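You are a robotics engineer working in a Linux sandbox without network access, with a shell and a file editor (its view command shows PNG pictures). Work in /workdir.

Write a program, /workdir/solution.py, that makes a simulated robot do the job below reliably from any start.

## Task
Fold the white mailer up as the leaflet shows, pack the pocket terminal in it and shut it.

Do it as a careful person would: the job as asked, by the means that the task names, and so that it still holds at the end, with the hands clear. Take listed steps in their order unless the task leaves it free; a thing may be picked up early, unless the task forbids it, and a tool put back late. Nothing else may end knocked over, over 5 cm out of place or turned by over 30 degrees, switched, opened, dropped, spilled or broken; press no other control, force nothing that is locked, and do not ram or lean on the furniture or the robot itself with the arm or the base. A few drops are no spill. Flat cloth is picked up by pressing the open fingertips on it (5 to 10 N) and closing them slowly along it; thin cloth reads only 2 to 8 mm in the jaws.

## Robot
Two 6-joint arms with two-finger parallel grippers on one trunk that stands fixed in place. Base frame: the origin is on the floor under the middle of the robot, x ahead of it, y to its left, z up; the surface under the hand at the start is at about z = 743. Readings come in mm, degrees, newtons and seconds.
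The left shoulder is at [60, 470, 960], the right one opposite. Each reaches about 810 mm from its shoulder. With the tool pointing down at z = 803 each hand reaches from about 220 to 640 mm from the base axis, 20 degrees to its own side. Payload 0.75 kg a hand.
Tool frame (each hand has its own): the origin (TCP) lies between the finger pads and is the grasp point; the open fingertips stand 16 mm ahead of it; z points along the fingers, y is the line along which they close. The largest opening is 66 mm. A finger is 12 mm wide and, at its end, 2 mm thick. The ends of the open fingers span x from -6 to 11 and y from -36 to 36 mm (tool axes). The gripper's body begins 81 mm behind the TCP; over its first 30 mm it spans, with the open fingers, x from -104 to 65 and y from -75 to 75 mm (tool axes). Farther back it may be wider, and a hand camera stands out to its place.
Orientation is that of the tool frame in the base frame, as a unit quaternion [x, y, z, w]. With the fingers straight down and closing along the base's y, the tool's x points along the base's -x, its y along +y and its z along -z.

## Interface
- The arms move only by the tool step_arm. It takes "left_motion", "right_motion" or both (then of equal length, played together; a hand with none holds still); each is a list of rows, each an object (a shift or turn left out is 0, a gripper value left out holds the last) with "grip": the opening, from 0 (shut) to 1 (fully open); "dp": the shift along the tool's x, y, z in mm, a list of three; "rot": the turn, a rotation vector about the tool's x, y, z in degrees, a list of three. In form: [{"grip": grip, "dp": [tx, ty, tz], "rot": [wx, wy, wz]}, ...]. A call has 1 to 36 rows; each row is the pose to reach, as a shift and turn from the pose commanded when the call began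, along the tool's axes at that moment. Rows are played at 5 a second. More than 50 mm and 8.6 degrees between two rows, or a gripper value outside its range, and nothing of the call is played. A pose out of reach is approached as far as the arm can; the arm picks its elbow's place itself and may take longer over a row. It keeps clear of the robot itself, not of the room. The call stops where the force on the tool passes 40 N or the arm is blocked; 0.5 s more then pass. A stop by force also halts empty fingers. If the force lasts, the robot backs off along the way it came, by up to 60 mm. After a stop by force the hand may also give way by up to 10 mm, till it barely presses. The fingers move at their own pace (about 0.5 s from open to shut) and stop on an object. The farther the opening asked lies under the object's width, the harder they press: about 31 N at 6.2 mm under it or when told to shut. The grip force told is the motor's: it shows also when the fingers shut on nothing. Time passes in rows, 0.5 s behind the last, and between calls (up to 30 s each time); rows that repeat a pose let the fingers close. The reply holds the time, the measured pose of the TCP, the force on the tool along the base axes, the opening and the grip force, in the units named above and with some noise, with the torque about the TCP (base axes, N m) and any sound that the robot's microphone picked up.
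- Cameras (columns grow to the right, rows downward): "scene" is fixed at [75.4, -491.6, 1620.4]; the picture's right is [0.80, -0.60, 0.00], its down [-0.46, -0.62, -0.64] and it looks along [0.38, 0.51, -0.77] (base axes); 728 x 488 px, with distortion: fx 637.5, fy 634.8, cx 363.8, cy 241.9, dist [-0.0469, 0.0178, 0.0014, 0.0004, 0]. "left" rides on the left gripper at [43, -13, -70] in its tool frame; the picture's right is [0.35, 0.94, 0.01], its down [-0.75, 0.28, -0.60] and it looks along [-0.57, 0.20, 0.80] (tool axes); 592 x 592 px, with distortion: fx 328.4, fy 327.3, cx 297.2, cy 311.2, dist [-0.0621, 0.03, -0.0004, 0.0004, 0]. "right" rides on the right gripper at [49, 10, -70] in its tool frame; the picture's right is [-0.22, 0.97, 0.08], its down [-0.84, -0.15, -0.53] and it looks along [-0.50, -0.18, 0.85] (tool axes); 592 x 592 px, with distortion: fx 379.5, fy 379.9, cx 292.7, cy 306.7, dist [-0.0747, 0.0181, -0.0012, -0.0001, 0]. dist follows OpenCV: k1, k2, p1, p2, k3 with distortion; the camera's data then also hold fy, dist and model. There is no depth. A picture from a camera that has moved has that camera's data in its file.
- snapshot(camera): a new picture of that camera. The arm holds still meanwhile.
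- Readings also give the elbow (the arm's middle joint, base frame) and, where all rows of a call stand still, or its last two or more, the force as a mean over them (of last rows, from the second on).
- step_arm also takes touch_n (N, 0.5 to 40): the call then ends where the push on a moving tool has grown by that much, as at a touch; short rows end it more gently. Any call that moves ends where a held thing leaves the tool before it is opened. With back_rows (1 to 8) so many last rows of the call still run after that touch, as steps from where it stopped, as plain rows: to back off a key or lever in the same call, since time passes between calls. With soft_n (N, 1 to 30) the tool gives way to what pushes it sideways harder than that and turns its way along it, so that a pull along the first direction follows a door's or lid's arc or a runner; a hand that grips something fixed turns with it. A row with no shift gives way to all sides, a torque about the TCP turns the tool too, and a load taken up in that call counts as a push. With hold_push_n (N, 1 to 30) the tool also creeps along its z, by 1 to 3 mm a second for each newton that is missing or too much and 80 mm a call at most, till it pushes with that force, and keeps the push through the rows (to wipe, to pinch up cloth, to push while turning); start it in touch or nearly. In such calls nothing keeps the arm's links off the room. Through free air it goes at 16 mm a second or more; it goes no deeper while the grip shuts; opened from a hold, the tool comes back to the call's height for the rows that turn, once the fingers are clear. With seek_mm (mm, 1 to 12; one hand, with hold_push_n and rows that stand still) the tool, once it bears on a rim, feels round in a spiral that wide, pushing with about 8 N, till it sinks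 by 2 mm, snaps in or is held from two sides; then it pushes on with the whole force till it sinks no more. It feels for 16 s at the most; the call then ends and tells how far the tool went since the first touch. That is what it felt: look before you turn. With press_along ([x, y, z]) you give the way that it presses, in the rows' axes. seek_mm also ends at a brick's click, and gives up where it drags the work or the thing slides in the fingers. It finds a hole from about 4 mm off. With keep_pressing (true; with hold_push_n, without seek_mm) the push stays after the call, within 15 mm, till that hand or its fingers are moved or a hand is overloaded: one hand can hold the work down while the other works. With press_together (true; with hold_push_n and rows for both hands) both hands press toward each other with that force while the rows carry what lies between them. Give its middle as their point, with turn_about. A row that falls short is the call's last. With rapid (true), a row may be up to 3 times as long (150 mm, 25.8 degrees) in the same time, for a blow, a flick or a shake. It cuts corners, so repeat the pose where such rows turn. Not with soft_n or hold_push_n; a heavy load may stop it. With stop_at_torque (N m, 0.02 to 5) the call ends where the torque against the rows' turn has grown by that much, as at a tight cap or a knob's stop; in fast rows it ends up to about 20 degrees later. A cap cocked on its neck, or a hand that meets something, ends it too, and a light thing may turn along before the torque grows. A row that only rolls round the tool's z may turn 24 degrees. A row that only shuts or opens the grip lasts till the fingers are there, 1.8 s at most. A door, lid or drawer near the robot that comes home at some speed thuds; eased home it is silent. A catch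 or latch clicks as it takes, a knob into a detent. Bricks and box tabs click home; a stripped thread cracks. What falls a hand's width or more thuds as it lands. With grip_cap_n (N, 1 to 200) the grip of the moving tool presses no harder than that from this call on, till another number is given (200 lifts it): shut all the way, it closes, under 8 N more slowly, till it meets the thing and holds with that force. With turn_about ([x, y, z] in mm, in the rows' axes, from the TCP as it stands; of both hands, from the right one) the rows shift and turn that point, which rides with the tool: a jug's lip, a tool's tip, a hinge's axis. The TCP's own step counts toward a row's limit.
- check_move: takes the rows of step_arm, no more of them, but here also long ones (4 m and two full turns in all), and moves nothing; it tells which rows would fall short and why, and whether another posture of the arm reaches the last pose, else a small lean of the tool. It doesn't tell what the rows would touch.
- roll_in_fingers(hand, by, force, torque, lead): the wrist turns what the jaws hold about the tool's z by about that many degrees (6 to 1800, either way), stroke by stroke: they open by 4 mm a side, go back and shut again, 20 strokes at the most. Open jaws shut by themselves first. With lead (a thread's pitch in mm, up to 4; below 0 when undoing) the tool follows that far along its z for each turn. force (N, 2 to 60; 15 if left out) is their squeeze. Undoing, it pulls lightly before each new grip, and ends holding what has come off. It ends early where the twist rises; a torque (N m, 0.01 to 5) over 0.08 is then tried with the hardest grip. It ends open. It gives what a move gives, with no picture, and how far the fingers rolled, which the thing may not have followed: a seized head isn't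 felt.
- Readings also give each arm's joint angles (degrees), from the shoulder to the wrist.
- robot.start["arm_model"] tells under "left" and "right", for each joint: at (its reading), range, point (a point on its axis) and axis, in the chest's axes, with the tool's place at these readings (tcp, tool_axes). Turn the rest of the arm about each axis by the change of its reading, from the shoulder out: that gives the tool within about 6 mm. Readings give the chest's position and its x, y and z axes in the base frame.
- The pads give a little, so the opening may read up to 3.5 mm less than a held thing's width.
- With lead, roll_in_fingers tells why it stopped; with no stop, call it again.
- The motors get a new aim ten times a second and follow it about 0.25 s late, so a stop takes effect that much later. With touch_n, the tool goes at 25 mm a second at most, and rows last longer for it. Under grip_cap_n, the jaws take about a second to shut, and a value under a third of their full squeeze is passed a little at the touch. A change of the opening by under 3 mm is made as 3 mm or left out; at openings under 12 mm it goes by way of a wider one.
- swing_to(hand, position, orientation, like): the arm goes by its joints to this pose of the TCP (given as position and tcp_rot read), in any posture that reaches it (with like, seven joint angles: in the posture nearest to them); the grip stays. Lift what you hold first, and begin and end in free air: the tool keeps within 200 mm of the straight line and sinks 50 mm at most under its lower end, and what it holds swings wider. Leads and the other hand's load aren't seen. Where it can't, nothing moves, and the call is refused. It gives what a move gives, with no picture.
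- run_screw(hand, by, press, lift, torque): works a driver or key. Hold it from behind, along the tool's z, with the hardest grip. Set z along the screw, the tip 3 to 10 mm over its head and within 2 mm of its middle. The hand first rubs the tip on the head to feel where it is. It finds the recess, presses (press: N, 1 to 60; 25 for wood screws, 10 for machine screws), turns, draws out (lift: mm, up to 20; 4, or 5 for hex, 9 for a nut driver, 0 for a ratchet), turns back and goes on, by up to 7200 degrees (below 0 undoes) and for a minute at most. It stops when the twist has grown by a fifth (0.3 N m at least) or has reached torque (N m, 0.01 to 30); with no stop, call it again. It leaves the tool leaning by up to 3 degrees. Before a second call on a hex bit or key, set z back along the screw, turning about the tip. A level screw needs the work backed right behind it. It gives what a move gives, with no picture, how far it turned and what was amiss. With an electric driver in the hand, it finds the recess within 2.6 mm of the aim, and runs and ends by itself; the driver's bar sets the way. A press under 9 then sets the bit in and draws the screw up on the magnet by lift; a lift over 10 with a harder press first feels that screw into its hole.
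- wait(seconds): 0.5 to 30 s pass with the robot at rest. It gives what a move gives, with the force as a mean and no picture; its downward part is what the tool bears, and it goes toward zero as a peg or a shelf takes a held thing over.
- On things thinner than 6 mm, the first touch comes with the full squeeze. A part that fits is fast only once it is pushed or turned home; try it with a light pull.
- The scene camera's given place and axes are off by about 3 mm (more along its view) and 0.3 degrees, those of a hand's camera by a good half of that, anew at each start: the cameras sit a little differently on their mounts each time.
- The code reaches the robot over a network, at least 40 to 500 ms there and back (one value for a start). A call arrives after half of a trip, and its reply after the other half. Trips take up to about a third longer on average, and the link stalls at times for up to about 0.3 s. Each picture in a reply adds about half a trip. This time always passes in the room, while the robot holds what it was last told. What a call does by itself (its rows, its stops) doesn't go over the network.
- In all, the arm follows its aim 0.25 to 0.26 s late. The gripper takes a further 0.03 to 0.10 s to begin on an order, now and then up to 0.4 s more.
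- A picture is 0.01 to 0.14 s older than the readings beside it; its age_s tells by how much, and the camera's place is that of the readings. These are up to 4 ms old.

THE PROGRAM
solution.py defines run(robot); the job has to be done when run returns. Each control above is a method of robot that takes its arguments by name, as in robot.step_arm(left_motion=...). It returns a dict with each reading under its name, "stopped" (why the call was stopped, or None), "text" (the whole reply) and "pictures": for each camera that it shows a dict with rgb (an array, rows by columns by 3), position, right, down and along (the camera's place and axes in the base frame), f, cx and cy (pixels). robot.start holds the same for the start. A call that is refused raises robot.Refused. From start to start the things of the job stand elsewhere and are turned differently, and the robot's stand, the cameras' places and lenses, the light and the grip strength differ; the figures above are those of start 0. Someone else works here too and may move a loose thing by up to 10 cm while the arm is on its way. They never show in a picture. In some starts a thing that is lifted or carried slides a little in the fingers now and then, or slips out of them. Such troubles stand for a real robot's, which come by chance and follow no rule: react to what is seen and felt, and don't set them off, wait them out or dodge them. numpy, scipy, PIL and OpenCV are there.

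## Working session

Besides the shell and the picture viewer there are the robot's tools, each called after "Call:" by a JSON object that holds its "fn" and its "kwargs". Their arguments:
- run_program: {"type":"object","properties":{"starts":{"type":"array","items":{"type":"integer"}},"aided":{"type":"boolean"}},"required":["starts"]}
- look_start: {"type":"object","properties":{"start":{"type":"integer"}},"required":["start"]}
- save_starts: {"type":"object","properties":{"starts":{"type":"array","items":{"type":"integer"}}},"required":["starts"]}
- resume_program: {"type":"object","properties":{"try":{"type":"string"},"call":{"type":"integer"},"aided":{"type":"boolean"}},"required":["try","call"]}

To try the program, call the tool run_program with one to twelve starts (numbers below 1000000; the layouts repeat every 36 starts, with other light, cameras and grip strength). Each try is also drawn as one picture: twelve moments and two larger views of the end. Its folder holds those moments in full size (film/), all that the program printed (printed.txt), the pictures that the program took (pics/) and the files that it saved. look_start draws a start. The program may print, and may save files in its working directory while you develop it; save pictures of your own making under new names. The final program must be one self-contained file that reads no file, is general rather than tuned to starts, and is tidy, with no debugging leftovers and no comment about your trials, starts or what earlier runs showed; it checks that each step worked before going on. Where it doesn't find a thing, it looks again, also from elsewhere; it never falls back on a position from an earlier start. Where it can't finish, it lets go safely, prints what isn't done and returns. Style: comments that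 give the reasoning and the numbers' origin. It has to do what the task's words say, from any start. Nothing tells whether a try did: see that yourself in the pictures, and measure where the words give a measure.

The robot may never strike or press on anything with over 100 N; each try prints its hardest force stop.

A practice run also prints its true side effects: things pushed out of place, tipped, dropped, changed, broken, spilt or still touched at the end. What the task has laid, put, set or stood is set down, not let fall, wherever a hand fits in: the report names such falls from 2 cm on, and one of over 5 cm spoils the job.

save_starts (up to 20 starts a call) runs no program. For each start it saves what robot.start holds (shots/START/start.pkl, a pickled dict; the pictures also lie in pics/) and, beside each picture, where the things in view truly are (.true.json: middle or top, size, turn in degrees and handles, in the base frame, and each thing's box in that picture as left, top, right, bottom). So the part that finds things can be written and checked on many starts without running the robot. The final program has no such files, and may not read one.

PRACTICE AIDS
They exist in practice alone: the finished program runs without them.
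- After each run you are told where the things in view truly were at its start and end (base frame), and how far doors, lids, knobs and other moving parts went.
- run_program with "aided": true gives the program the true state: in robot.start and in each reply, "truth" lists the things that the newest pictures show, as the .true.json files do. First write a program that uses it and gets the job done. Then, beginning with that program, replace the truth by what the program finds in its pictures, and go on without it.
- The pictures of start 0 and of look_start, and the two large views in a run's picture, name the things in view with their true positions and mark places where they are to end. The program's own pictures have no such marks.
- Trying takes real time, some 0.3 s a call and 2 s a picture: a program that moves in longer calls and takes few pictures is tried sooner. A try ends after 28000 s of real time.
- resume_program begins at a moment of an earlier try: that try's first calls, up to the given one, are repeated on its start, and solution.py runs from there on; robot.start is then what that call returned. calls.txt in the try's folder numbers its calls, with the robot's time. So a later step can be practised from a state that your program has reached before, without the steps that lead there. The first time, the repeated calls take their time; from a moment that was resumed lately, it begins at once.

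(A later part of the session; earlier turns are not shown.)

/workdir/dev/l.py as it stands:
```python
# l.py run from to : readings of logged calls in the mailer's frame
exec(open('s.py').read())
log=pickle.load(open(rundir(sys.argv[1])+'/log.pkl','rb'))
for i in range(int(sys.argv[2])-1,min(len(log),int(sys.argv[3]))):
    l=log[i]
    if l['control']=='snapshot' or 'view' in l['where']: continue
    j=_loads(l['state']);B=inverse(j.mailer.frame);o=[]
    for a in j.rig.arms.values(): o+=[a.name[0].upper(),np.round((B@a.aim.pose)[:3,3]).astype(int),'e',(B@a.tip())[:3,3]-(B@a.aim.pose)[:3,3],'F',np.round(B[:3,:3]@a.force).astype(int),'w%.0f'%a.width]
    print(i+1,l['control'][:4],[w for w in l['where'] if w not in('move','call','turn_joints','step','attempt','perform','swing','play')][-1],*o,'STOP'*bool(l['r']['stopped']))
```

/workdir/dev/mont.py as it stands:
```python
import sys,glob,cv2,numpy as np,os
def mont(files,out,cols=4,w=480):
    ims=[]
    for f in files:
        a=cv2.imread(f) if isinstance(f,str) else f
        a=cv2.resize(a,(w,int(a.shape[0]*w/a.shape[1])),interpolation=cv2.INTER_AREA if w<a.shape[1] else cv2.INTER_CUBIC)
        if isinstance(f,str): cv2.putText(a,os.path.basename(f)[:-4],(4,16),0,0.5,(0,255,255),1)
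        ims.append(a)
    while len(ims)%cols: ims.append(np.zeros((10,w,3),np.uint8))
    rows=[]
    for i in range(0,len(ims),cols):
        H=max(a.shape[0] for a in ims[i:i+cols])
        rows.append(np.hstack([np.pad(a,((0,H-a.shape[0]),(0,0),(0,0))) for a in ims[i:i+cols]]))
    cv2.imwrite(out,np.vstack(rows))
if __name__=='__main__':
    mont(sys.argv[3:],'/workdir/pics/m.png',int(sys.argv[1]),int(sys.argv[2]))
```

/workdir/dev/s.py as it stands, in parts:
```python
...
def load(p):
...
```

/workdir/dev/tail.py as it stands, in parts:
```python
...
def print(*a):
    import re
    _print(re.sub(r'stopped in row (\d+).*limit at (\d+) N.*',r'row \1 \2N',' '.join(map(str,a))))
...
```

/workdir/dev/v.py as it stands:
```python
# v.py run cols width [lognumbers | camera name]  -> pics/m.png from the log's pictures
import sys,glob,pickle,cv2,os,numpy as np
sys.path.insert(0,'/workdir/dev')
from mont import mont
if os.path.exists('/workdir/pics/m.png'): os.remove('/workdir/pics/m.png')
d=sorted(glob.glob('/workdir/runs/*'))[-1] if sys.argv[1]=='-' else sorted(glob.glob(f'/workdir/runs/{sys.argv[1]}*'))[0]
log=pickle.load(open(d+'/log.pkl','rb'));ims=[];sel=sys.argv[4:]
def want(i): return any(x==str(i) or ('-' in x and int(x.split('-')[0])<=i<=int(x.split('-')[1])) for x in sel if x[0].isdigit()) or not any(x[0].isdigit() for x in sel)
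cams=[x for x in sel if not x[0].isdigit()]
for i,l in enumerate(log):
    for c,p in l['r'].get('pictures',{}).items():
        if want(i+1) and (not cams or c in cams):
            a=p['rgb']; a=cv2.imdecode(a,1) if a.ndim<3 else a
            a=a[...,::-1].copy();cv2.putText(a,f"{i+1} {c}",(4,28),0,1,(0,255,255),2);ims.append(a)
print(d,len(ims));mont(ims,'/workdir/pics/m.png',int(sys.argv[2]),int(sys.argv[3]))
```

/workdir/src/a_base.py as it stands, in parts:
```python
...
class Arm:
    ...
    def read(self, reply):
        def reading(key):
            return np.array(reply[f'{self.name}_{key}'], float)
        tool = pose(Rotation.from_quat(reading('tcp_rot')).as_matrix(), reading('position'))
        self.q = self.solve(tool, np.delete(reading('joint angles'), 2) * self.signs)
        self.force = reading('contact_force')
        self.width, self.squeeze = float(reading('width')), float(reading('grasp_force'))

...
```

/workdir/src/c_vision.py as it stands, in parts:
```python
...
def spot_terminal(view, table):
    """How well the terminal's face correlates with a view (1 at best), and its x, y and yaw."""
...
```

Call:
{"fn": "run_program", "kwargs": {"starts": [32,18,31,33,35], "aided": true}}

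```text
start 32: the program ran to its end; ended at 812 s after 424 calls; force stops 0; side effects: none; picture: runs/082_start32/film.png
truly, at the start (base frame, mm): white mailer middle [433.0, 206.0, 733.0], turned -66.0 degrees; pocket terminal middle [641.0, -107.0, 746.0], turned -89.0 degrees; white mailer inside top [437.0, 208.0, 734.0], turned -66.0 degrees; lower shell middle [371.0, -654.0, 745.0], turned -115.0 degrees; tested board middle [523.0, -557.0, 752.0], turned -63.0 degrees; white mailer left front ear middle [312.0, 282.0, 733.0], turned to -0.0 degrees (shut 90.0, open 0.0); board rest middle [523.0, -557.0, 739.0], turned -63.0 degrees; white mailer front wall middle [358.0, 174.0, 733.0], turned to 0.0 degrees (shut 90.0, open 0.0); white mailer left outer wall middle [385.0, 318.0, 733.0], turned to 0.0 degrees (shut 90.0, open 0.0); aerial frame middle [314.0, -477.0, 738.0], turned -87.0 degrees; white mailer left wall top middle [373.0, 344.0, 733.0], turned to 0.0 degrees (shut 90.0, open 0.0); white mailer left inner wall middle [362.0, 370.0, 733.0], turned to 0.0 degrees (shut 90.0, open 0.0); white mailer left back ear middle [460.0, 346.0, 733.0], turned to 0.0 degrees (shut 90.0, open 0.0); white mailer back wall middle [509.0, 239.0, 733.0], turned to -0.0 degrees (shut 90.0, open 0.0); white mailer right front ear middle [406.0, 66.0, 733.0], turned to -0.0 degrees (shut 90.0, open 0.0); stripe reader middle [353.0, -396.0, 737.0], turned -117.0 degrees
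truly, at the end (base frame, mm): white mailer middle [362.0, 56.0, 733.0], turned -89.0 degrees; pocket terminal middle [530.0, -287.0, 746.0], turned 180.0 degrees; white mailer inside top [366.0, 56.0, 734.0], turned -89.0 degrees; white mailer left lid wing middle [443.0, 165.0, 836.0], turned to -1.3 degrees (shut 90.0, open 0.0); stripe reader middle [353.0, -396.0, 737.0], turned -117.0 degrees; white mailer left wall top middle [360.0, 150.0, 785.0], turned to 89.1 degrees (shut 90.0, open 0.0); round speaker middle [410.0, -388.0, 737.0], turned -128.0 degrees; white mailer left outer wall middle [360.0, 152.0, 760.0], turned to 89.5 degrees (shut 90.0, open 0.0); white mailer left inner wall middle [360.0, 147.0, 760.0], turned to 91.3 degrees (shut 90.0, open 0.0); aerial frame middle [314.0, -477.0, 738.0], turned -87.0 degrees; white mailer tuck flap middle [478.0, 59.0, 904.0], turned to 0.0 degrees (shut 90.0, open 0.0); flat battery middle [502.0, -414.0, 737.0], turned -66.0 degrees; white mailer lid middle [444.0, 58.0, 835.0], turned to -25.5 degrees (shut 90.0, open 0.0); white mailer right lid wing middle [447.0, -49.0, 836.0], turned to -0.9 degrees (shut 90.0, open 0.0); white mailer front wall middle [306.0, 55.0, 759.0], turned to 89.5 degrees (shut 90.0, open 0.0); white mailer back wall middle [419.0, 57.0, 759.0], turned to 89.0 degrees (shut 90.0, open 0.0)
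truly, parts that move: white mailer left front ear turns from 90 (shut) to 0 (open) degrees: -0 at the start, -46.8 to 172 on the way, 89.5 at the end; white mailer front wall turns from 90 (shut) to 0 (open) degrees: 0 at the start, 0 to 154.4 on the way, 89.5 at the end; white mailer left outer wall turns from 90 (shut) to 0 (open) degrees: 0 at the start, -0.2 to 90.5 on the way, 89.5 at the end; white mailer left wall top turns from 90 (shut) to 0 (open) degrees: 0 at the start, -0.3 to 102.2 on the way, 89.1 at the end; white mailer left inner wall turns from 90 (shut) to 0 (open) degrees: 0 at the start, 0 to 103.4 on the way, 91.3 at the end; white mailer left back ear turns from 90 (shut) to 0 (open) degrees: 0 at the start, -6.4 to 165.8 on the way, 89.5 at the end; white mailer back wall turns from 90 (shut) to 0 (open) degrees: -0 at the start, -0 to 143 on the way, 89 at the end; white mailer right front ear turns from 90 (shut) to 0 (open) degrees: -0 at the start, -46.8 to 171.7 on the way, 89.5 at the end
27 cal [435.5 209.9 -66.4] [2.5 3.9] -0.9 7
putting the terminal aside: the terminal is not in sight
59 T [379 104 -65] q86   
bringing the blank between the hands: the left arm has no posture for the push
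64 T [379 105 -65] q86   
bringing the blank between the hands: the left arm has no posture for the push
69 T [379 104 -65] q86   
bringing the blank between the hands: the left arm has no posture for the push
74 T [379 104 -64] q86   
83 T [429  -1 -64] q88   
92 T [403  58 -83] q89   
120 cal [401.   56.6 -82.6] [1.  2.6] 0.8 20
126 rise -1 -1.1
139 T [362  53 -88] q80 BW=45 LBE=15  
145 rise 1 -1.0
157 T [364  51 -88] q78 FW=56 RFE=15  
168 T [378  50 -89] q80 RFE=-2  
176 T [373  56 -87] q80   
190 T [373  56 -88] q83 FW=86 LFE=-20 RFE=-20  
203 T [367  57 -86] q78 BW=80 LBE=2  
219 T [366  57 -86] q81 BW=72 LBE=94  
233 T [366  57 -86] q82 RBE=91  
246 T [370  56 -86] q82 LFE=99  
260 T [363  57 -88] q81 LFE=93 RFE=96  
275 T [363  56 -88] q81 LOW=43  
290 T [365  56 -88] q78 ROW=42  
  !! 299 ['heard: click, click']
308 T [363  57 -89] q80 BW=90 LBE=99 ROW=88 RWT=56(88) RIW=88 RFE=97(90)  
  !! 314 ['heard: click, click']
322 T [364  58 -89] q83 LOW=89 LWT=96 LIW=45(91) LBE=99(90) RWT=90 RFE=90  
333 T [364  59 -89] q82 L=-26 LWT=90 LIW=90 LBE=90  
packing the terminal: the terminal is not in sight
349 T [364  59 -89] q81   
packing the terminal: the terminal is not in sight
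365 T [364  59 -89] q82   
packing the terminal: the terminal is not in sight
381 T [364  59 -89] q82   
packing the terminal: the terminal is not in sight
397 T [364  58 -89] q82   
packing the terminal: the terminal is not in sight
413 T [364  59 -89] q81   
packing the terminal: the terminal is not in sight
424 UNFINISHED packing the terminal
cpu 87

start 18: the program ran to its end; ended at 922 s after 390 calls; force stops 0; side effects: none; picture: runs/082_start18/film.png
truly, at the start (base frame, mm): white mailer middle [276.0, 90.0, 733.0], turned -95.0 degrees; pocket terminal middle [385.0, -209.0, 745.0], turned 168.0 degrees; white mailer inside top [280.0, 90.0, 734.0], turned -95.0 degrees; white mailer back wall middle [358.0, 84.0, 733.0], turned to -0.0 degrees (shut 90.0, open 0.0); white mailer left back ear middle [366.0, 201.0, 733.0], turned to 0.0 degrees (shut 90.0, open 0.0); white mailer left outer wall middle [286.0, 212.0, 733.0], turned to 0.0 degrees (shut 90.0, open 0.0); white mailer right wall top middle [264.0, -59.0, 733.0], turned to 0.0 degrees (shut 90.0, open 0.0); white mailer right inner wall middle [262.0, -87.0, 733.0], turned to 0.0 degrees (shut 90.0, open 0.0); white mailer left wall top middle [288.0, 240.0, 733.0], turned to 0.0 degrees (shut 90.0, open 0.0); white mailer right outer wall middle [266.0, -31.0, 733.0], turned to 0.0 degrees (shut 90.0, open 0.0); white mailer right back ear middle [347.0, -34.0, 733.0], turned to 0.0 degrees (shut 90.0, open 0.0); white mailer lid middle [439.0, 77.0, 733.0], turned to -0.0 degrees (shut 90.0, open 0.0); white mailer front wall middle [195.0, 97.0, 733.0], turned to 0.0 degrees (shut 90.0, open 0.0); white mailer left inner wall middle [291.0, 268.0, 733.0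], turned to 0.0 degrees (shut 90.0, open 0.0); white mailer left lid wing middle [449.0, 183.0, 733.0], turned to 0.0 degrees (shut 90.0, open 0.0); white mailer left front ear middle [206.0, 214.0, 733.0], turned to -0.0 degrees (shut 90.0, open 0.0)
truly, at the end (base frame, mm): white mailer right wall top middle [371.0, -35.0, 785.0], turned to 90.0 degrees (shut 90.0, open 0.0); white mailer left wall top middle [353.0, 151.0, 785.0], turned to 89.6 degrees (shut 90.0, open 0.0); white mailer right lid wing middle [369.0, -30.0, 763.0], turned to 87.9 degrees (shut 90.0, open 0.0); white mailer right outer wall middle [371.0, -37.0, 759.0], turned to 89.5 degrees (shut 90.0, open 0.0); white mailer right inner wall middle [371.0, -33.0, 759.0], turned to 90.0 degrees (shut 90.0, open 0.0); white mailer left lid wing middle [352.0, 146.0, 763.0], turned to 87.8 degrees (shut 90.0, open 0.0); white mailer left outer wall middle [352.0, 154.0, 759.0], turned to 89.5 degrees (shut 90.0, open 0.0); white mailer left inner wall middle [353.0, 149.0, 759.0], turned to 90.6 degrees (shut 90.0, open 0.0); white mailer lid middle [362.0, 58.0, 783.0], turned to 90.8 degrees (shut 90.0, open 0.0); white mailer back wall middle [417.0, 63.0, 759.0], turned to 91.4 degrees (shut 90.0, open 0.0); white mailer front wall middle [306.0, 53.0, 759.0], turned to 89.1 degrees (shut 90.0, open 0.0); white mailer tuck flap middle [308.0, 53.0, 758.0], turned to 88.7 degrees (shut 90.0, open 0.0); mailer leaflet middle [683.0, 41.0, 865.0], turned -96.0 degrees
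truly, parts that move: white mailer back wall turns from 90 (shut) to 0 (open) degrees: -0 at the start, -0 to 141.2 on the way, 91.4 at the end; white mailer left back ear turns from 90 (shut) to 0 (open) degrees: 0 at the start, -4.2 to 167.1 on the way, 89.5 at the end; white mailer left outer wall turns from 90 (shut) to 0 (open) degrees: 0 at the start, 0 to 90.5 on the way, 89.5 at the end; white mailer right wall top turns from 90 (shut) to 0 (open) degrees: 0 at the start, -0.6 to 100.6 on the way, 90 at the end; white mailer right inner wall turns from 90 (shut) to 0 (open) degrees: 0 at the start, 0 to 105 on the way, 90 at the end; white mailer left wall top turns from 90 (shut) to 0 (open) degrees: 0 at the start, -0.3 to 100.9 on the way, 89.6 at the end; white mailer right outer wall turns from 90 (shut) to 0 (open) degrees: 0 at the start, 0 to 90.5 on the way, 89.5 at the end; white mailer right back ear turns from 90 (shut) to 0 (open) degrees: 0 at the start, -4.5 to 163 on the way, 89.5 at the end
27 cal [280.6  88.1 -94.8] [ 4.6 -1.9] 0.3 7
45 T [281  88 -95] q89   
bringing the blank between the hands: the left arm has no posture for the push
50 T [281  88 -95] q90   
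59 T [278  65 -90] q89   
87 cal [280.2  64.9 -90.4] [ 6.2 -3.1] 0.1 20
93 rise -1 -0.4
106 T [362  53 -88] q80 BW=45 LBE=14  
112 rise 1 -0.2
124 T [363  52 -88] q81 FW=54 RFE=10  
135 T [378  50 -90] q83 RFE=-1  
143 T [374  53 -88] q84   
157 T [374  53 -88] q74 FW=108 LFE=-2(-22) RFE=-2(-22)  
170 T [366  55 -85] q69 BW=80 LBE=6  
186 T [365  56 -85] q72 BW=72 LBE=97  
200 T [365  55 -85] q79 FW=87 LFE=-21 RFE=-20 RBE=93  
214 T [362  53 -88] q79 LFE=95  
227 T [366  55 -88] q79 RFE=98  
242 T [367  53 -88] q78 LOW=42  
257 T [370  55 -88] q79 ROW=42  
  !! 270 ['heard: click, click']
279 T [370  56 -88] q77 BW=86 ROW=90 RWT=53(90) RIW=90 RFE=98(90)  
  !! 287 ['heard: click, click']
295 T [366  53 -88] q67 [ 3.2 -0.9 -0.5] LOW=88 LWT=56(90) LIW=104(91) RWT=90 RFE=90  
306 T [366  55 -88] q77 L=-26 LWT=90 LIW=90 LFE=90 LBE=90  
324 T [366  55 -88] q83   
338 T [366  55 -88] q82 L=-4 TF=56  
349 T [366  54 -89] q82 LLW=86  
360 T [365  56 -88] q74 [ 2.6 -0.1 -0.2] TF=51 RLW=90  
367 T [362  56 -88] q86 L=43  
390 T [367  55 -85] q81 L=92 TF=90  
cpu 64

start 31: the program ran to its end; ended at 759 s after 371 calls; force stops 0; side effects: none; picture: runs/082_start31/film.png
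truly, at the start (base frame, mm): white mailer middle [277.0, 40.0, 741.0], turned -76.0 degrees; pocket terminal middle [502.0, -148.0, 754.0], turned -152.0 degrees; white mailer inside top [281.0, 41.0, 742.0], turned -76.0 degrees; white mailer left lid wing middle [412.0, 183.0, 741.0], turned to 0.0 degrees (shut 90.0, open 0.0); white mailer left back ear middle [327.0, 173.0, 741.0], turned to 0.0 degrees (shut 90.0, open 0.0); white mailer lid middle [435.0, 79.0, 741.0], turned to -0.0 degrees (shut 90.0, open 0.0); white mailer right inner wall middle [320.0, -133.0, 741.0], turned to 0.0 degrees (shut 90.0, open 0.0); white mailer back wall middle [357.0, 60.0, 741.0], turned to -0.0 degrees (shut 90.0, open 0.0); white mailer right wall top middle [314.0, -106.0, 741.0], turned to 0.0 degrees (shut 90.0, open 0.0); white mailer right outer wall middle [307.0, -79.0, 741.0], turned to 0.0 degrees (shut 90.0, open 0.0); white mailer left outer wall middle [248.0, 158.0, 741.0], turned to 0.0 degrees (shut 90.0, open 0.0); white mailer left wall top middle [241.0, 186.0, 741.0], turned to 0.0 degrees (shut 90.0, open 0.0); white mailer left inner wall middle [234.0, 213.0, 741.0], turned to 0.0 degrees (shut 90.0, open 0.0); white mailer right back ear middle [384.0, -55.0, 741.0], turned to 0.0 degrees (shut 90.0, open 0.0); white mailer tuck flap middle [511.0, 98.0, 741.0], turned to -0.0 degrees (shut 90.0, open 0.0); white mailer right front ear middle [228.0, -94.0, 741.0], turned to -0.0 degrees (shut 90.0, open 0.0)
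truly, at the end (base frame, mm): white mailer right wall top middle [356.0, -41.0, 793.0], turned to 90.4 degrees (shut 90.0, open 0.0); white mailer left wall top middle [355.0, 146.0, 793.0], turned to 88.5 degrees (shut 90.0, open 0.0); white mailer right lid wing middle [355.0, -36.0, 772.0], turned to 88.8 degrees (shut 90.0, open 0.0); white mailer right outer wall middle [356.0, -44.0, 768.0], turned to 89.5 degrees (shut 90.0, open 0.0); white mailer right inner wall middle [356.0, -39.0, 768.0], turned to 88.8 degrees (shut 90.0, open 0.0); white mailer left lid wing middle [353.0, 140.0, 772.0], turned to 88.0 degrees (shut 90.0, open 0.0); white mailer left outer wall middle [355.0, 148.0, 768.0], turned to 89.5 degrees (shut 90.0, open 0.0); white mailer left inner wall middle [355.0, 144.0, 768.0], turned to 91.7 degrees (shut 90.0, open 0.0); white mailer lid middle [355.0, 52.0, 791.0], turned to 90.7 degrees (shut 90.0, open 0.0); white mailer back wall middle [411.0, 53.0, 767.0], turned to 91.5 degrees (shut 90.0, open 0.0); white mailer front wall middle [299.0, 52.0, 767.0], turned to 89.0 degrees (shut 90.0, open 0.0); white mailer tuck flap middle [301.0, 52.0, 766.0], turned to 88.8 degrees (shut 90.0, open 0.0); mailer leaflet middle [676.0, 209.0, 873.0], turned -83.0 degrees; round speaker middle [309.0, -405.0, 745.0], turned -54.0 degrees; flat battery middle [464.0, -429.0, 746.0], turned -74.0 degrees; stripe reader middle [241.0, -418.0, 745.0], turned -110.0 degrees
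truly, parts that move: white mailer left lid wing turns from 90 (shut) to 0 (open) degrees: 0 at the start, -10.8 to 88.1 on the way, 88 at the end; white mailer left back ear turns from 90 (shut) to 0 (open) degrees: 0 at the start, -12.8 to 161.8 on the way, 89.5 at the end; white mailer lid turns from 90 (shut) to 0 (open) degrees: -0 at the start, -26.7 to 90.7 on the way, 90.7 at the end; white mailer right inner wall turns from 90 (shut) to 0 (open) degrees: 0 at the start, 0 to 105 on the way, 88.8 at the end; white mailer back wall turns from 90 (shut) to 0 (open) degrees: -0 at the start, -0 to 145.9 on the way, 91.5 at the end; white mailer right wall top turns from 90 (shut) to 0 (open) degrees: 0 at the start, -0.8 to 102.2 on the way, 90.4 at the end; white mailer right outer wall turns from 90 (shut) to 0 (open) degrees: 0 at the start, 0 to 90.5 on the way, 89.5 at the end; white mailer left outer wall turns from 90 (shut) to 0 (open) degrees: 0 at the start, 0 to 90.5 on the way, 89.5 at the end
27 cal [281.5  40.2 -75.7] [4.5 0.2] -0.7 7
45 T [282  41 -76] q86   
54 T [263  48 -85] q88   
82 cal [260.4  51.2 -85.4] [3.4 3.2] -2.4 20
88 rise -1 -0.8
101 T [364  53 -88] q75 [-0.8  2.2  0.1] BW=47 LBE=15  
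107 rise 1 5.0
119 T [362  55 -87] q76 FW=53 RFE=14  
130 T [375  53 -89] q77 [0.8 2.8 0.6] RFE=-2  
144 T [375  53 -89] q67 FW=108 LFE=0(-27) RFE=0(-27)  
157 T [373  53 -89] q63 BW=83 LBE=-4  
171 T [374  53 -89] q66 BW=75 LBE=91  
185 T [374  53 -89] q70 RBE=95  
199 T [360  55 -88] q76 [-0.   2.2  0.1] FW=87 LFE=91 RFE=-27  
212 T [366  56 -88] q77 RFE=97  
227 T [365  56 -88] q74 LOW=44  
242 T [370  54 -88] q77 [0.2 2.  0.6] ROW=43  
  !! 251 ['heard: click, click']
260 T [369  57 -89] q75 [0.4 2.4 0.3] BW=90 ROW=90 RWT=52(89) RIW=90  
  !! 268 ['heard: click, click']
276 T [368  58 -89] q72 [-0.4  2.   0.3] LOW=92 LWT=80(89) LIW=90 RWT=90 RFE=90 RBE=90  
287 T [366  57 -89] q75 [1.6 2.4 0.1] L=-27 LWT=90  
305 T [366  57 -89] q81 [1.6 2.4 0.3]   
319 T [366  57 -89] q78 [0.6 2.2 0.7] L=-3 TF=52  
330 T [365  54 -89] q68 [2.8 0.  0.3] LLW=87  
341 T [361  59 -90] q66 [3.8 2.4 0.6] RLW=90  
348 T [357  59 -90] q79 [-0.6  2.8  0.6] L=43  
371 T [359  57 -89] q81 [-0.6  2.2  0.3] L=90 TF=90  
cpu 67

start 33: the program ran to its end; ended at 896 s after 398 calls; force stops 0; side effects: none; picture: runs/082_start33/film.png
truly, at the start (base frame, mm): white mailer middle [255.0, 202.0, 732.0], turned -83.0 degrees; pocket terminal middle [342.0, -176.0, 744.0], turned 93.0 degrees; white mailer inside top [259.0, 202.0, 733.0], turned -83.0 degrees; white mailer right inner wall middle [276.0, 25.0, 732.0], turned to 0.0 degrees (shut 90.0, open 0.0); white mailer right back ear middle [349.0, 94.0, 732.0], turned to 0.0 degrees (shut 90.0, open 0.0); white mailer right wall top middle [272.0, 52.0, 732.0], turned to 0.0 degrees (shut 90.0, open 0.0); white mailer right outer wall middle [269.0, 81.0, 732.0], turned to 0.0 degrees (shut 90.0, open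 0.0); white mailer right lid wing middle [431.0, 114.0, 732.0], turned to 0.0 degrees (shut 90.0, open 0.0); white mailer right front ear middle [189.0, 75.0, 732.0], turned to -0.0 degrees (shut 90.0, open 0.0); white mailer left lid wing middle [407.0, 326.0, 732.0], turned to 0.0 degrees (shut 90.0, open 0.0); white mailer left back ear middle [322.0, 328.0, 732.0], turned to 0.0 degrees (shut 90.0, open 0.0); white mailer back wall middle [337.0, 211.0, 732.0], turned to -0.0 degrees (shut 90.0, open 0.0); white mailer lid middle [417.0, 220.0, 732.0], turned to -0.0 degrees (shut 90.0, open 0.0); white mailer tuck flap middle [494.0, 229.0, 732.0], turned to -0.0 degrees (shut 90.0, open 0.0); white mailer left wall top middle [238.0, 351.0, 732.0], turned to 0.0 degrees (shut 90.0, open 0.0); white mailer left outer wall middle [242.0, 323.0, 732.0], turned to 0.0 degrees (shut 90.0, open 0.0)
truly, at the end (base frame, mm): white mailer right wall top middle [365.0, -42.0, 784.0], turned to 88.2 degrees (shut 90.0, open 0.0); white mailer left wall top middle [345.0, 145.0, 784.0], turned to 88.0 degrees (shut 90.0, open 0.0); white mailer right lid wing middle [363.0, -36.0, 762.0], turned to 88.6 degrees (shut 90.0, open 0.0); white mailer right outer wall middle [366.0, -44.0, 758.0], turned to 89.5 degrees (shut 90.0, open 0.0); white mailer right inner wall middle [365.0, -39.0, 758.0], turned to 91.7 degrees (shut 90.0, open 0.0); white mailer left lid wing middle [345.0, 139.0, 762.0], turned to 87.8 degrees (shut 90.0, open 0.0); white mailer left outer wall middle [345.0, 147.0, 758.0], turned to 89.5 degrees (shut 90.0, open 0.0); white mailer left inner wall middle [346.0, 142.0, 758.0], turned to 92.1 degrees (shut 90.0, open 0.0); white mailer lid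 middle [355.0, 52.0, 782.0], turned to 90.8 degrees (shut 90.0, open 0.0); white mailer front wall middle [299.0, 46.0, 757.0], turned to 89.1 degrees (shut 90.0, open 0.0); white mailer back wall middle [410.0, 57.0, 758.0], turned to 91.4 degrees (shut 90.0, open 0.0); white mailer tuck flap middle [301.0, 46.0, 756.0], turned to 88.7 degrees (shut 90.0, open 0.0); flat battery middle [375.0, -367.0, 735.0], turned -96.0 degrees; mailer leaflet middle [689.0, 183.0, 863.0], turned -102.0 degrees; stripe reader middle [224.0, -373.0, 735.0], turned -139.0 degrees; round speaker middle [309.0, -428.0, 735.0], turned -56.0 degrees
truly, parts that move: white mailer right inner wall turns from 90 (shut) to 0 (open) degrees: 0 at the start, 0 to 105.8 on the way, 91.7 at the end; white mailer right back ear turns from 90 (shut) to 0 (open) degrees: 0 at the start, -10 to 163.4 on the way, 89.5 at the end; white mailer right wall top turns from 90 (shut) to 0 (open) degrees: 0 at the start, -0.5 to 98.9 on the way, 88.2 at the end; white mailer right outer wall turns from 90 (shut) to 0 (open) degrees: 0 at the start, 0 to 90.5 on the way, 89.5 at the end; white mailer right lid wing turns from 90 (shut) to 0 (open) degrees: 0 at the start, -0.8 to 88.7 on the way, 88.6 at the end; white mailer right front ear turns from 90 (shut) to 0 (open) degrees: -0 at the start, -51.3 to 171 on the way, 89.5 at the end; white mailer left lid wing turns from 90 (shut) to 0 (open) degrees: 0 at the start, -8.9 to 87.8 on the way, 87.8 at the end; white mailer left back ear turns from 90 (shut) to 0 (open) degrees: 0 at the start, -11.6 to 160.4 on the way, 89.5 at the end
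27 cal [265.5 202.2 -83.3] [10.5  0.2] 1.1 7
49 T [265 202 -83] q90   
58 T [277  78 -88] q86   
67 T [280  68 -88] q84   
95 cal [282.2  70.4 -88. ] [13.2  2.4] 1.0 20
101 rise -1 -2.2
114 T [362  54 -88] q81 BW=49 LBE=11  
120 rise 1 -0.9
132 T [364  55 -88] q82 FW=54 RFE=12  
143 T [376  54 -90] q82 RFE=-2  
151 T [375  52 -88] q85   
165 T [375  53 -88] q74 FW=108 LFE=-2(-23) RFE=-2(-23)  
178 T [374  53 -88] q70 BW=81 LBE=-3  
194 T [374  53 -88] q72 BW=73 LBE=92  
208 T [374  53 -88] q75 RBE=95  
222 T [363  54 -88] q81 FW=88 LFE=97 RFE=-24  
235 T [363  56 -88] q82 RFE=94  
250 T [363  54 -89] q80 LOW=41  
265 T [364  54 -89] q80 ROW=42  
  !! 275 ['heard: click, click']
284 T [364  54 -89] q77 BW=90 ROW=90 RWT=56(88) RIW=90  
  !! 291 ['heard: click, click']
299 T [364  55 -89] q80 LOW=90 LWT=60(88) LIW=108(92) RWT=90 RBE=90  
310 T [366  55 -89] q80 L=-26 LWT=90 LIW=90 LFE=90  
332 T [366  55 -89] q84   
346 T [366  56 -89] q81 L=-3 TF=52  
357 T [363  53 -89] q82 LLW=90  
368 T [364  56 -88] q79 RLW=89  
375 T [362  55 -89] q84 L=43  
398 T [368  54 -84] q83 L=92 TF=84  
cpu 60

start 35: the program ran to its end; ended at 904 s after 412 calls; force stops 0; side effects: none; picture: runs/082_start35/film.png
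truly, at the start (base frame, mm): white mailer middle [259.0, 124.0, 733.0], turned -99.0 degrees; pocket terminal middle [417.0, -110.0, 745.0], turned 106.0 degrees; white mailer inside top [262.0, 123.0, 734.0], turned -99.0 degrees; white mailer right back ear middle [320.0, -5.0, 733.0], turned to 0.0 degrees (shut 90.0, open 0.0); white mailer right lid wing middle [405.0, -7.0, 733.0], turned to 0.0 degrees (shut 90.0, open 0.0); white mailer left back ear middle [356.0, 228.0, 733.0], turned to 0.0 degrees (shut 90.0, open 0.0); white mailer left outer wall middle [277.0, 244.0, 733.0], turned to 0.0 degrees (shut 90.0, open 0.0); white mailer left wall top middle [282.0, 272.0, 733.0], turned to 0.0 degrees (shut 90.0, open 0.0); white mailer left inner wall middle [286.0, 300.0, 733.0], turned to 0.0 degrees (shut 90.0, open 0.0); white mailer right wall top middle [235.0, -25.0, 733.0], turned to 0.0 degrees (shut 90.0, open 0.0); white mailer right outer wall middle [240.0, 3.0, 733.0], turned to 0.0 degrees (shut 90.0, open 0.0); white mailer right inner wall middle [231.0, -52.0, 733.0], turned to 0.0 degrees (shut 90.0, open 0.0); white mailer left lid wing middle [438.0, 204.0, 733.0], turned to 0.0 degrees (shut 90.0, open 0.0); white mailer back wall middle [340.0, 111.0, 733.0], turned to -0.0 degrees (shut 90.0, open 0.0); white mailer lid middle [419.0, 98.0, 733.0], turned to -0.0 degrees (shut 90.0, open 0.0); white mailer left front ear middle [197.0, 252.0, 733.0], turned to -0.0 degrees (shut 90.0, open 0.0)
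truly, at the end (base frame, mm): white mailer right wall top middle [371.0, -37.0, 785.0], turned to 87.8 degrees (shut 90.0, open 0.0); white mailer left wall top middle [351.0, 150.0, 785.0], turned to 88.4 degrees (shut 90.0, open 0.0); white mailer right lid wing middle [369.0, -32.0, 763.0], turned to 88.2 degrees (shut 90.0, open 0.0); white mailer right outer wall middle [371.0, -39.0, 759.0], turned to 89.5 degrees (shut 90.0, open 0.0); white mailer right inner wall middle [371.0, -35.0, 759.0], turned to 92.4 degrees (shut 90.0, open 0.0); white mailer left lid wing middle [351.0, 144.0, 763.0], turned to 87.8 degrees (shut 90.0, open 0.0); white mailer left outer wall middle [351.0, 152.0, 759.0], turned to 89.5 degrees (shut 90.0, open 0.0); white mailer left inner wall middle [352.0, 147.0, 759.0], turned to 91.7 degrees (shut 90.0, open 0.0); white mailer lid middle [361.0, 56.0, 783.0], turned to 90.9 degrees (shut 90.0, open 0.0); white mailer back wall middle [416.0, 62.0, 759.0], turned to 91.3 degrees (shut 90.0, open 0.0); white mailer front wall middle [305.0, 50.0, 758.0], turned to 89.2 degrees (shut 90.0, open 0.0); white mailer tuck flap middle [307.0, 51.0, 757.0], turned to 88.6 degrees (shut 90.0, open 0.0); mailer leaflet middle [705.0, 111.0, 864.0], turned -87.0 degrees; round speaker middle [317.0, -459.0, 736.0], turned -132.0 degrees; stripe reader middle [268.0, -454.0, 736.0], turned -65.0 degrees; flat battery middle [439.0, -498.0, 737.0], turned -103.0 degrees
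truly, parts that move: white mailer right back ear turns from 90 (shut) to 0 (open) degrees: 0 at the start, -10.1 to 162.5 on the way, 89.5 at the end; white mailer right lid wing turns from 90 (shut) to 0 (open) degrees: 0 at the start, -0.6 to 88.3 on the way, 88.2 at the end; white mailer left back ear turns from 90 (shut) to 0 (open) degrees: 0 at the start, -11.7 to 163.5 on the way, 89.5 at the end; white mailer left outer wall turns from 90 (shut) to 0 (open) degrees: 0 at the start, 0 to 90.5 on the way, 89.5 at the end; white mailer left wall top turns from 90 (shut) to 0 (open) degrees: 0 at the start, -0.4 to 99.1 on the way, 88.4 at the end; white mailer left inner wall turns from 90 (shut) to 0 (open) degrees: 0 at the start, 0 to 102.5 on the way, 91.7 at the end; white mailer right wall top turns from 90 (shut) to 0 (open) degrees: 0 at the start, -0.5 to 100.7 on the way, 87.8 at the end; white mailer right outer wall turns from 90 (shut) to 0 (open) degrees: 0 at the start, 0 to 90.5 on the way, 89.5 at the end
27 cal [261.5 124.3 -98.6] [2.5 0.3] 0.3 7
45 T [262 124 -99] q90   
bringing the blank between the hands: the left arm has no posture for the push
50 T [262 124 -99] q90   
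bringing the blank between the hands: the left arm has no posture for the push
55 T [262 124 -99] q90   
64 T [279 178 -84] q87   
73 T [323  70 -86] q87   
101 cal [324.   69.4 -86.1] [4.  1.4] 1.1 20
107 rise -1 -1.7
120 T [359  56 -88] q79 BW=46 LBE=13  
126 rise 1 -1.2
138 T [359  56 -88] q81 FW=54 RFE=15  
149 T [371  53 -90] q83 RFE=-3  
163 T [370  54 -90] q72 FW=108 LFE=1(-24) RFE=3(-24)  
176 T [370  54 -89] q66 BW=84 LBE=-3  
192 T [368  54 -89] q64 BW=76 LBE=92  
206 T [370  54 -89] q68 RBE=93  
220 T [362  55 -88] q73 FW=86 LFE=93 RFE=-27  
233 T [364  56 -87] q73 RFE=98  
248 T [364  54 -87] q73 LOW=42  
263 T [365  56 -87] q74 ROW=41  
  !! 272 ['heard: click, click']
281 T [363  56 -88] q78 BW=90 ROW=89 RWT=60(88) RIW=93 RFE=97(90)  
  !! 289 ['heard: click, click']
297 T [368  58 -88] q73 LOW=90 LWT=85 LIW=90 RWT=90 RFE=90  
308 T [369  59 -88] q76 L=-26 LWT=90  
packing the terminal: the terminal is not in the jaws
327 T [369  59 -88] q76   
346 T [368  59 -88] q81   
360 T [368  59 -88] q79 L=-3 TF=51  
371 T [368  57 -88] q63 [6.  0.  0.6] LLW=90  
382 T [362  59 -88] q66 [2.4 0.6 0.7] RLW=87  
389 T [359  59 -88] q85 L=43  
412 T [365  58 -84] q83 L=92 TF=84  
cpu 79
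```

```bash
cd /workdir/dev; python v.py 082_start32 3 440 336-344; cat > t1.py <<'E'
exec(open('s.py').read())
V=load('082_start32')
for n,v,T,j,w in V:
    if 335<n<345:
        t=T.get('pocket terminal');print(n,*spot_terminal(v(),j.mailer.table),t and (t['centre'],t['yaw'],t['tilt']))
E
python t1.py; python l.py 082_start31 83 114
```

```text
/workdir/runs/082_start32 5
336 0.4961966872215271 [ 537. -280.  -90.] ([530.0, -287.0, 746.0], 180.0, 0)
338 0.38687360286712646 [372. 142.   2.] ([530.0, -287.0, 746.0], 180.0, 0)
340 0.5969378352165222 [ 534. -284.  -90.] ([530.0, -287.0, 746.0], 180.0, 0)
342 0.44592058658599854 [ 744.   31. -182.] ([530.0, -287.0, 746.0], 180.0, 0)
344 0.41839903593063354 [ 762.  374. -119.] ([530.0, -287.0, 746.0], 180.0, 0)
83 swin hold_down L [-343  248  327] e [-3.4 -3.6 -2.5] F [ 0  0 -1] w66 R [170  12 115] e [-0.7 -1.7 -1.2] F [0 1 1] w66 
84 step hold_down L [-343  248  327] e [-3.4 -3.6 -2.5] F [ 1  0 -1] w66 R [30 12  4] e [-0.3 -2.   7.2] F [10 -3 24] w30 
85 step hold_down L [-343  248  327] e [-3.4 -3.6 -2.5] F [-1  1 -2] w66 R [30 12  4] e [-0.3 -2.   7.2] F [10 -4 24] w30 
86 swin lift_ear L [-157   76  123] e [-1.2 -0.9 -1.9] F [1 1 1] w66 R [30 12  4] e [-0.4 -1.9  7.3] F [ 9 -4 22] w30 
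87 step lift_ear L [-120   76    3] e [-4.4 -3.8 -0.1] F [-6 -5 18] w66 R [30 12  4] e [-0.4 -1.7  7.3] F [ 9 -4 24] w30 
88 step lift_ear L [-157   76  113] e [-0.2  2.1 -1.4] F [2 2 0] w66 R [30 12  4] e [-0.5 -1.7  7.2] F [ 9 -5 24] w30 
89 swin raise_wall L [-169   80  105] e [-0.4 -1.5 -2.1] F [1 1 0] w66 R [30 12  4] e [-0.6 -1.7  7.3] F [ 8 -5 23] w30 
90 step raise_wall L [-80  51  47] e [-6.9  0.3 -6. ] F [-8 -1 -1] w55 R [30 12  4] e [-0.6 -1.7  7.2] F [11 -5 24] w30 
91 step raise_wall L [-80  75  33] e [-3.8 -2.2 -1.1] F [-6 -4 11] w1 R [30 12  4] e [-1.7 -2.5  7.1] F [ 7 -3 23] w30 
92 step lift_off L [-80  75  33] e [-3.6 -2.1 -1.1] F [-5 -4 11] w1 R [192  12 114] e [ 0.3 -0.3  0.8] F [-1  2  0] w30 
93 step raise_wall L [-80  71  35] e [-0.4 -1.5 -0.6] F [-3 -2  5] w1 R [192  12 114] e [ 1.  -1.5  0.5] F [-3  2  0] w30 
94 step carry_mailer L [-72 177  35] e [ 0.3  0.4 -0.4] F [-1 -3  2] w1 R [192  12 114] e [ 1.  -1.5  0.5] F [-2  2 -2] w30 
95 step raise_wall L [-210   71  115] e [-1.3 -0.8 -1.7] F [ 1  2 -2] w66 R [191 -81 114] e [ 1.1 -1.4  0.5] F [-2  1 -1] w30 
102 swin hold_down L [-170    0  114] e [ 0.2 -0.3 -1.8] F [0 0 2] w66 R [152  13 167] e [ 1.4  0.8 -2. ] F [ 3 -2  0] w66 
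103 step hold_down L [-30   0   4] e [-0.7 -6.1  0.4] F [-6 -4 18] w30 R [152  13 167] e [ 1.3  0.8 -1.9] F [ 2 -3  0] w66 
104 step hold_down L [-30   0   4] e [-0.7 -6.1  0.4] F [-5 -4 23] w30 R [152  13 167] e [ 1.4  0.8 -2. ] F [ 3 -2  0] w66 
105 swin lift_ear L [-30   0   4] e [-0.7 -6.1  0.4] F [-4 -4 20] w30 R [157 -76 123] e [ 0.2 -0.3 -0.6] F [-2  1  0] w66 
106 step lift_ear L [-30   0   4] e [-0.8 -5.9  0.3] F [-3 -3 19] w30 R [120 -76   3] e [ 1.8 -2.1  7.1] F [11 -6 26] w66 
107 step lift_ear L [-30   0   4] e [-0.7 -6.   0.4] F [-6 -4 22] w30 R [157 -76 118] e [ 2.1 -0.  -1.8] F [-2  1 -1] w66 
108 swin raise_wall L [-30   0   4] e [-0.7 -6.   0.4] F [-5 -4 21] w30 R [169 -80 111] e [ 0.8  0.  -0.9] F [-2  1 -1] w66 
109 step raise_wall L [-30   0   4] e [-0.7 -6.   0.4] F [-5 -2 20] w30 R [ 73 -41  50] e [ 1.6  0.9 -1.6] F [-1  0 -4] w66 
110 step raise_wall L [-30   0   4] e [-0.6 -5.7  0.4] F [-6 -3 23] w30 R [ 78 -65  43] e [1.8 3.9 0.4] F [-5  5  1] w1 
111 step lift_off L [-189    0  114] e [ 1.7  2.7 -2.6] F [ 1  2 -1] w30 R [ 78 -65  43] e [1.8 2.6 0.6] F [-1  4  1] w1 
112 step raise_wall L [-189    0  114] e [ 1.4  1.8 -2.7] F [ 1  3 -1] w30 R [ 78 -65  43] e [1.4 1.6 0.4] F [-2  3  2] w1 
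113 step raise_wall L [-189    0  114] e [ 1.4  1.8 -2.7] F [2 2 0] w30 R [208 -65 123] e [ 0.4 -1.2 -1. ] F [-1  2 -1] w66 
```

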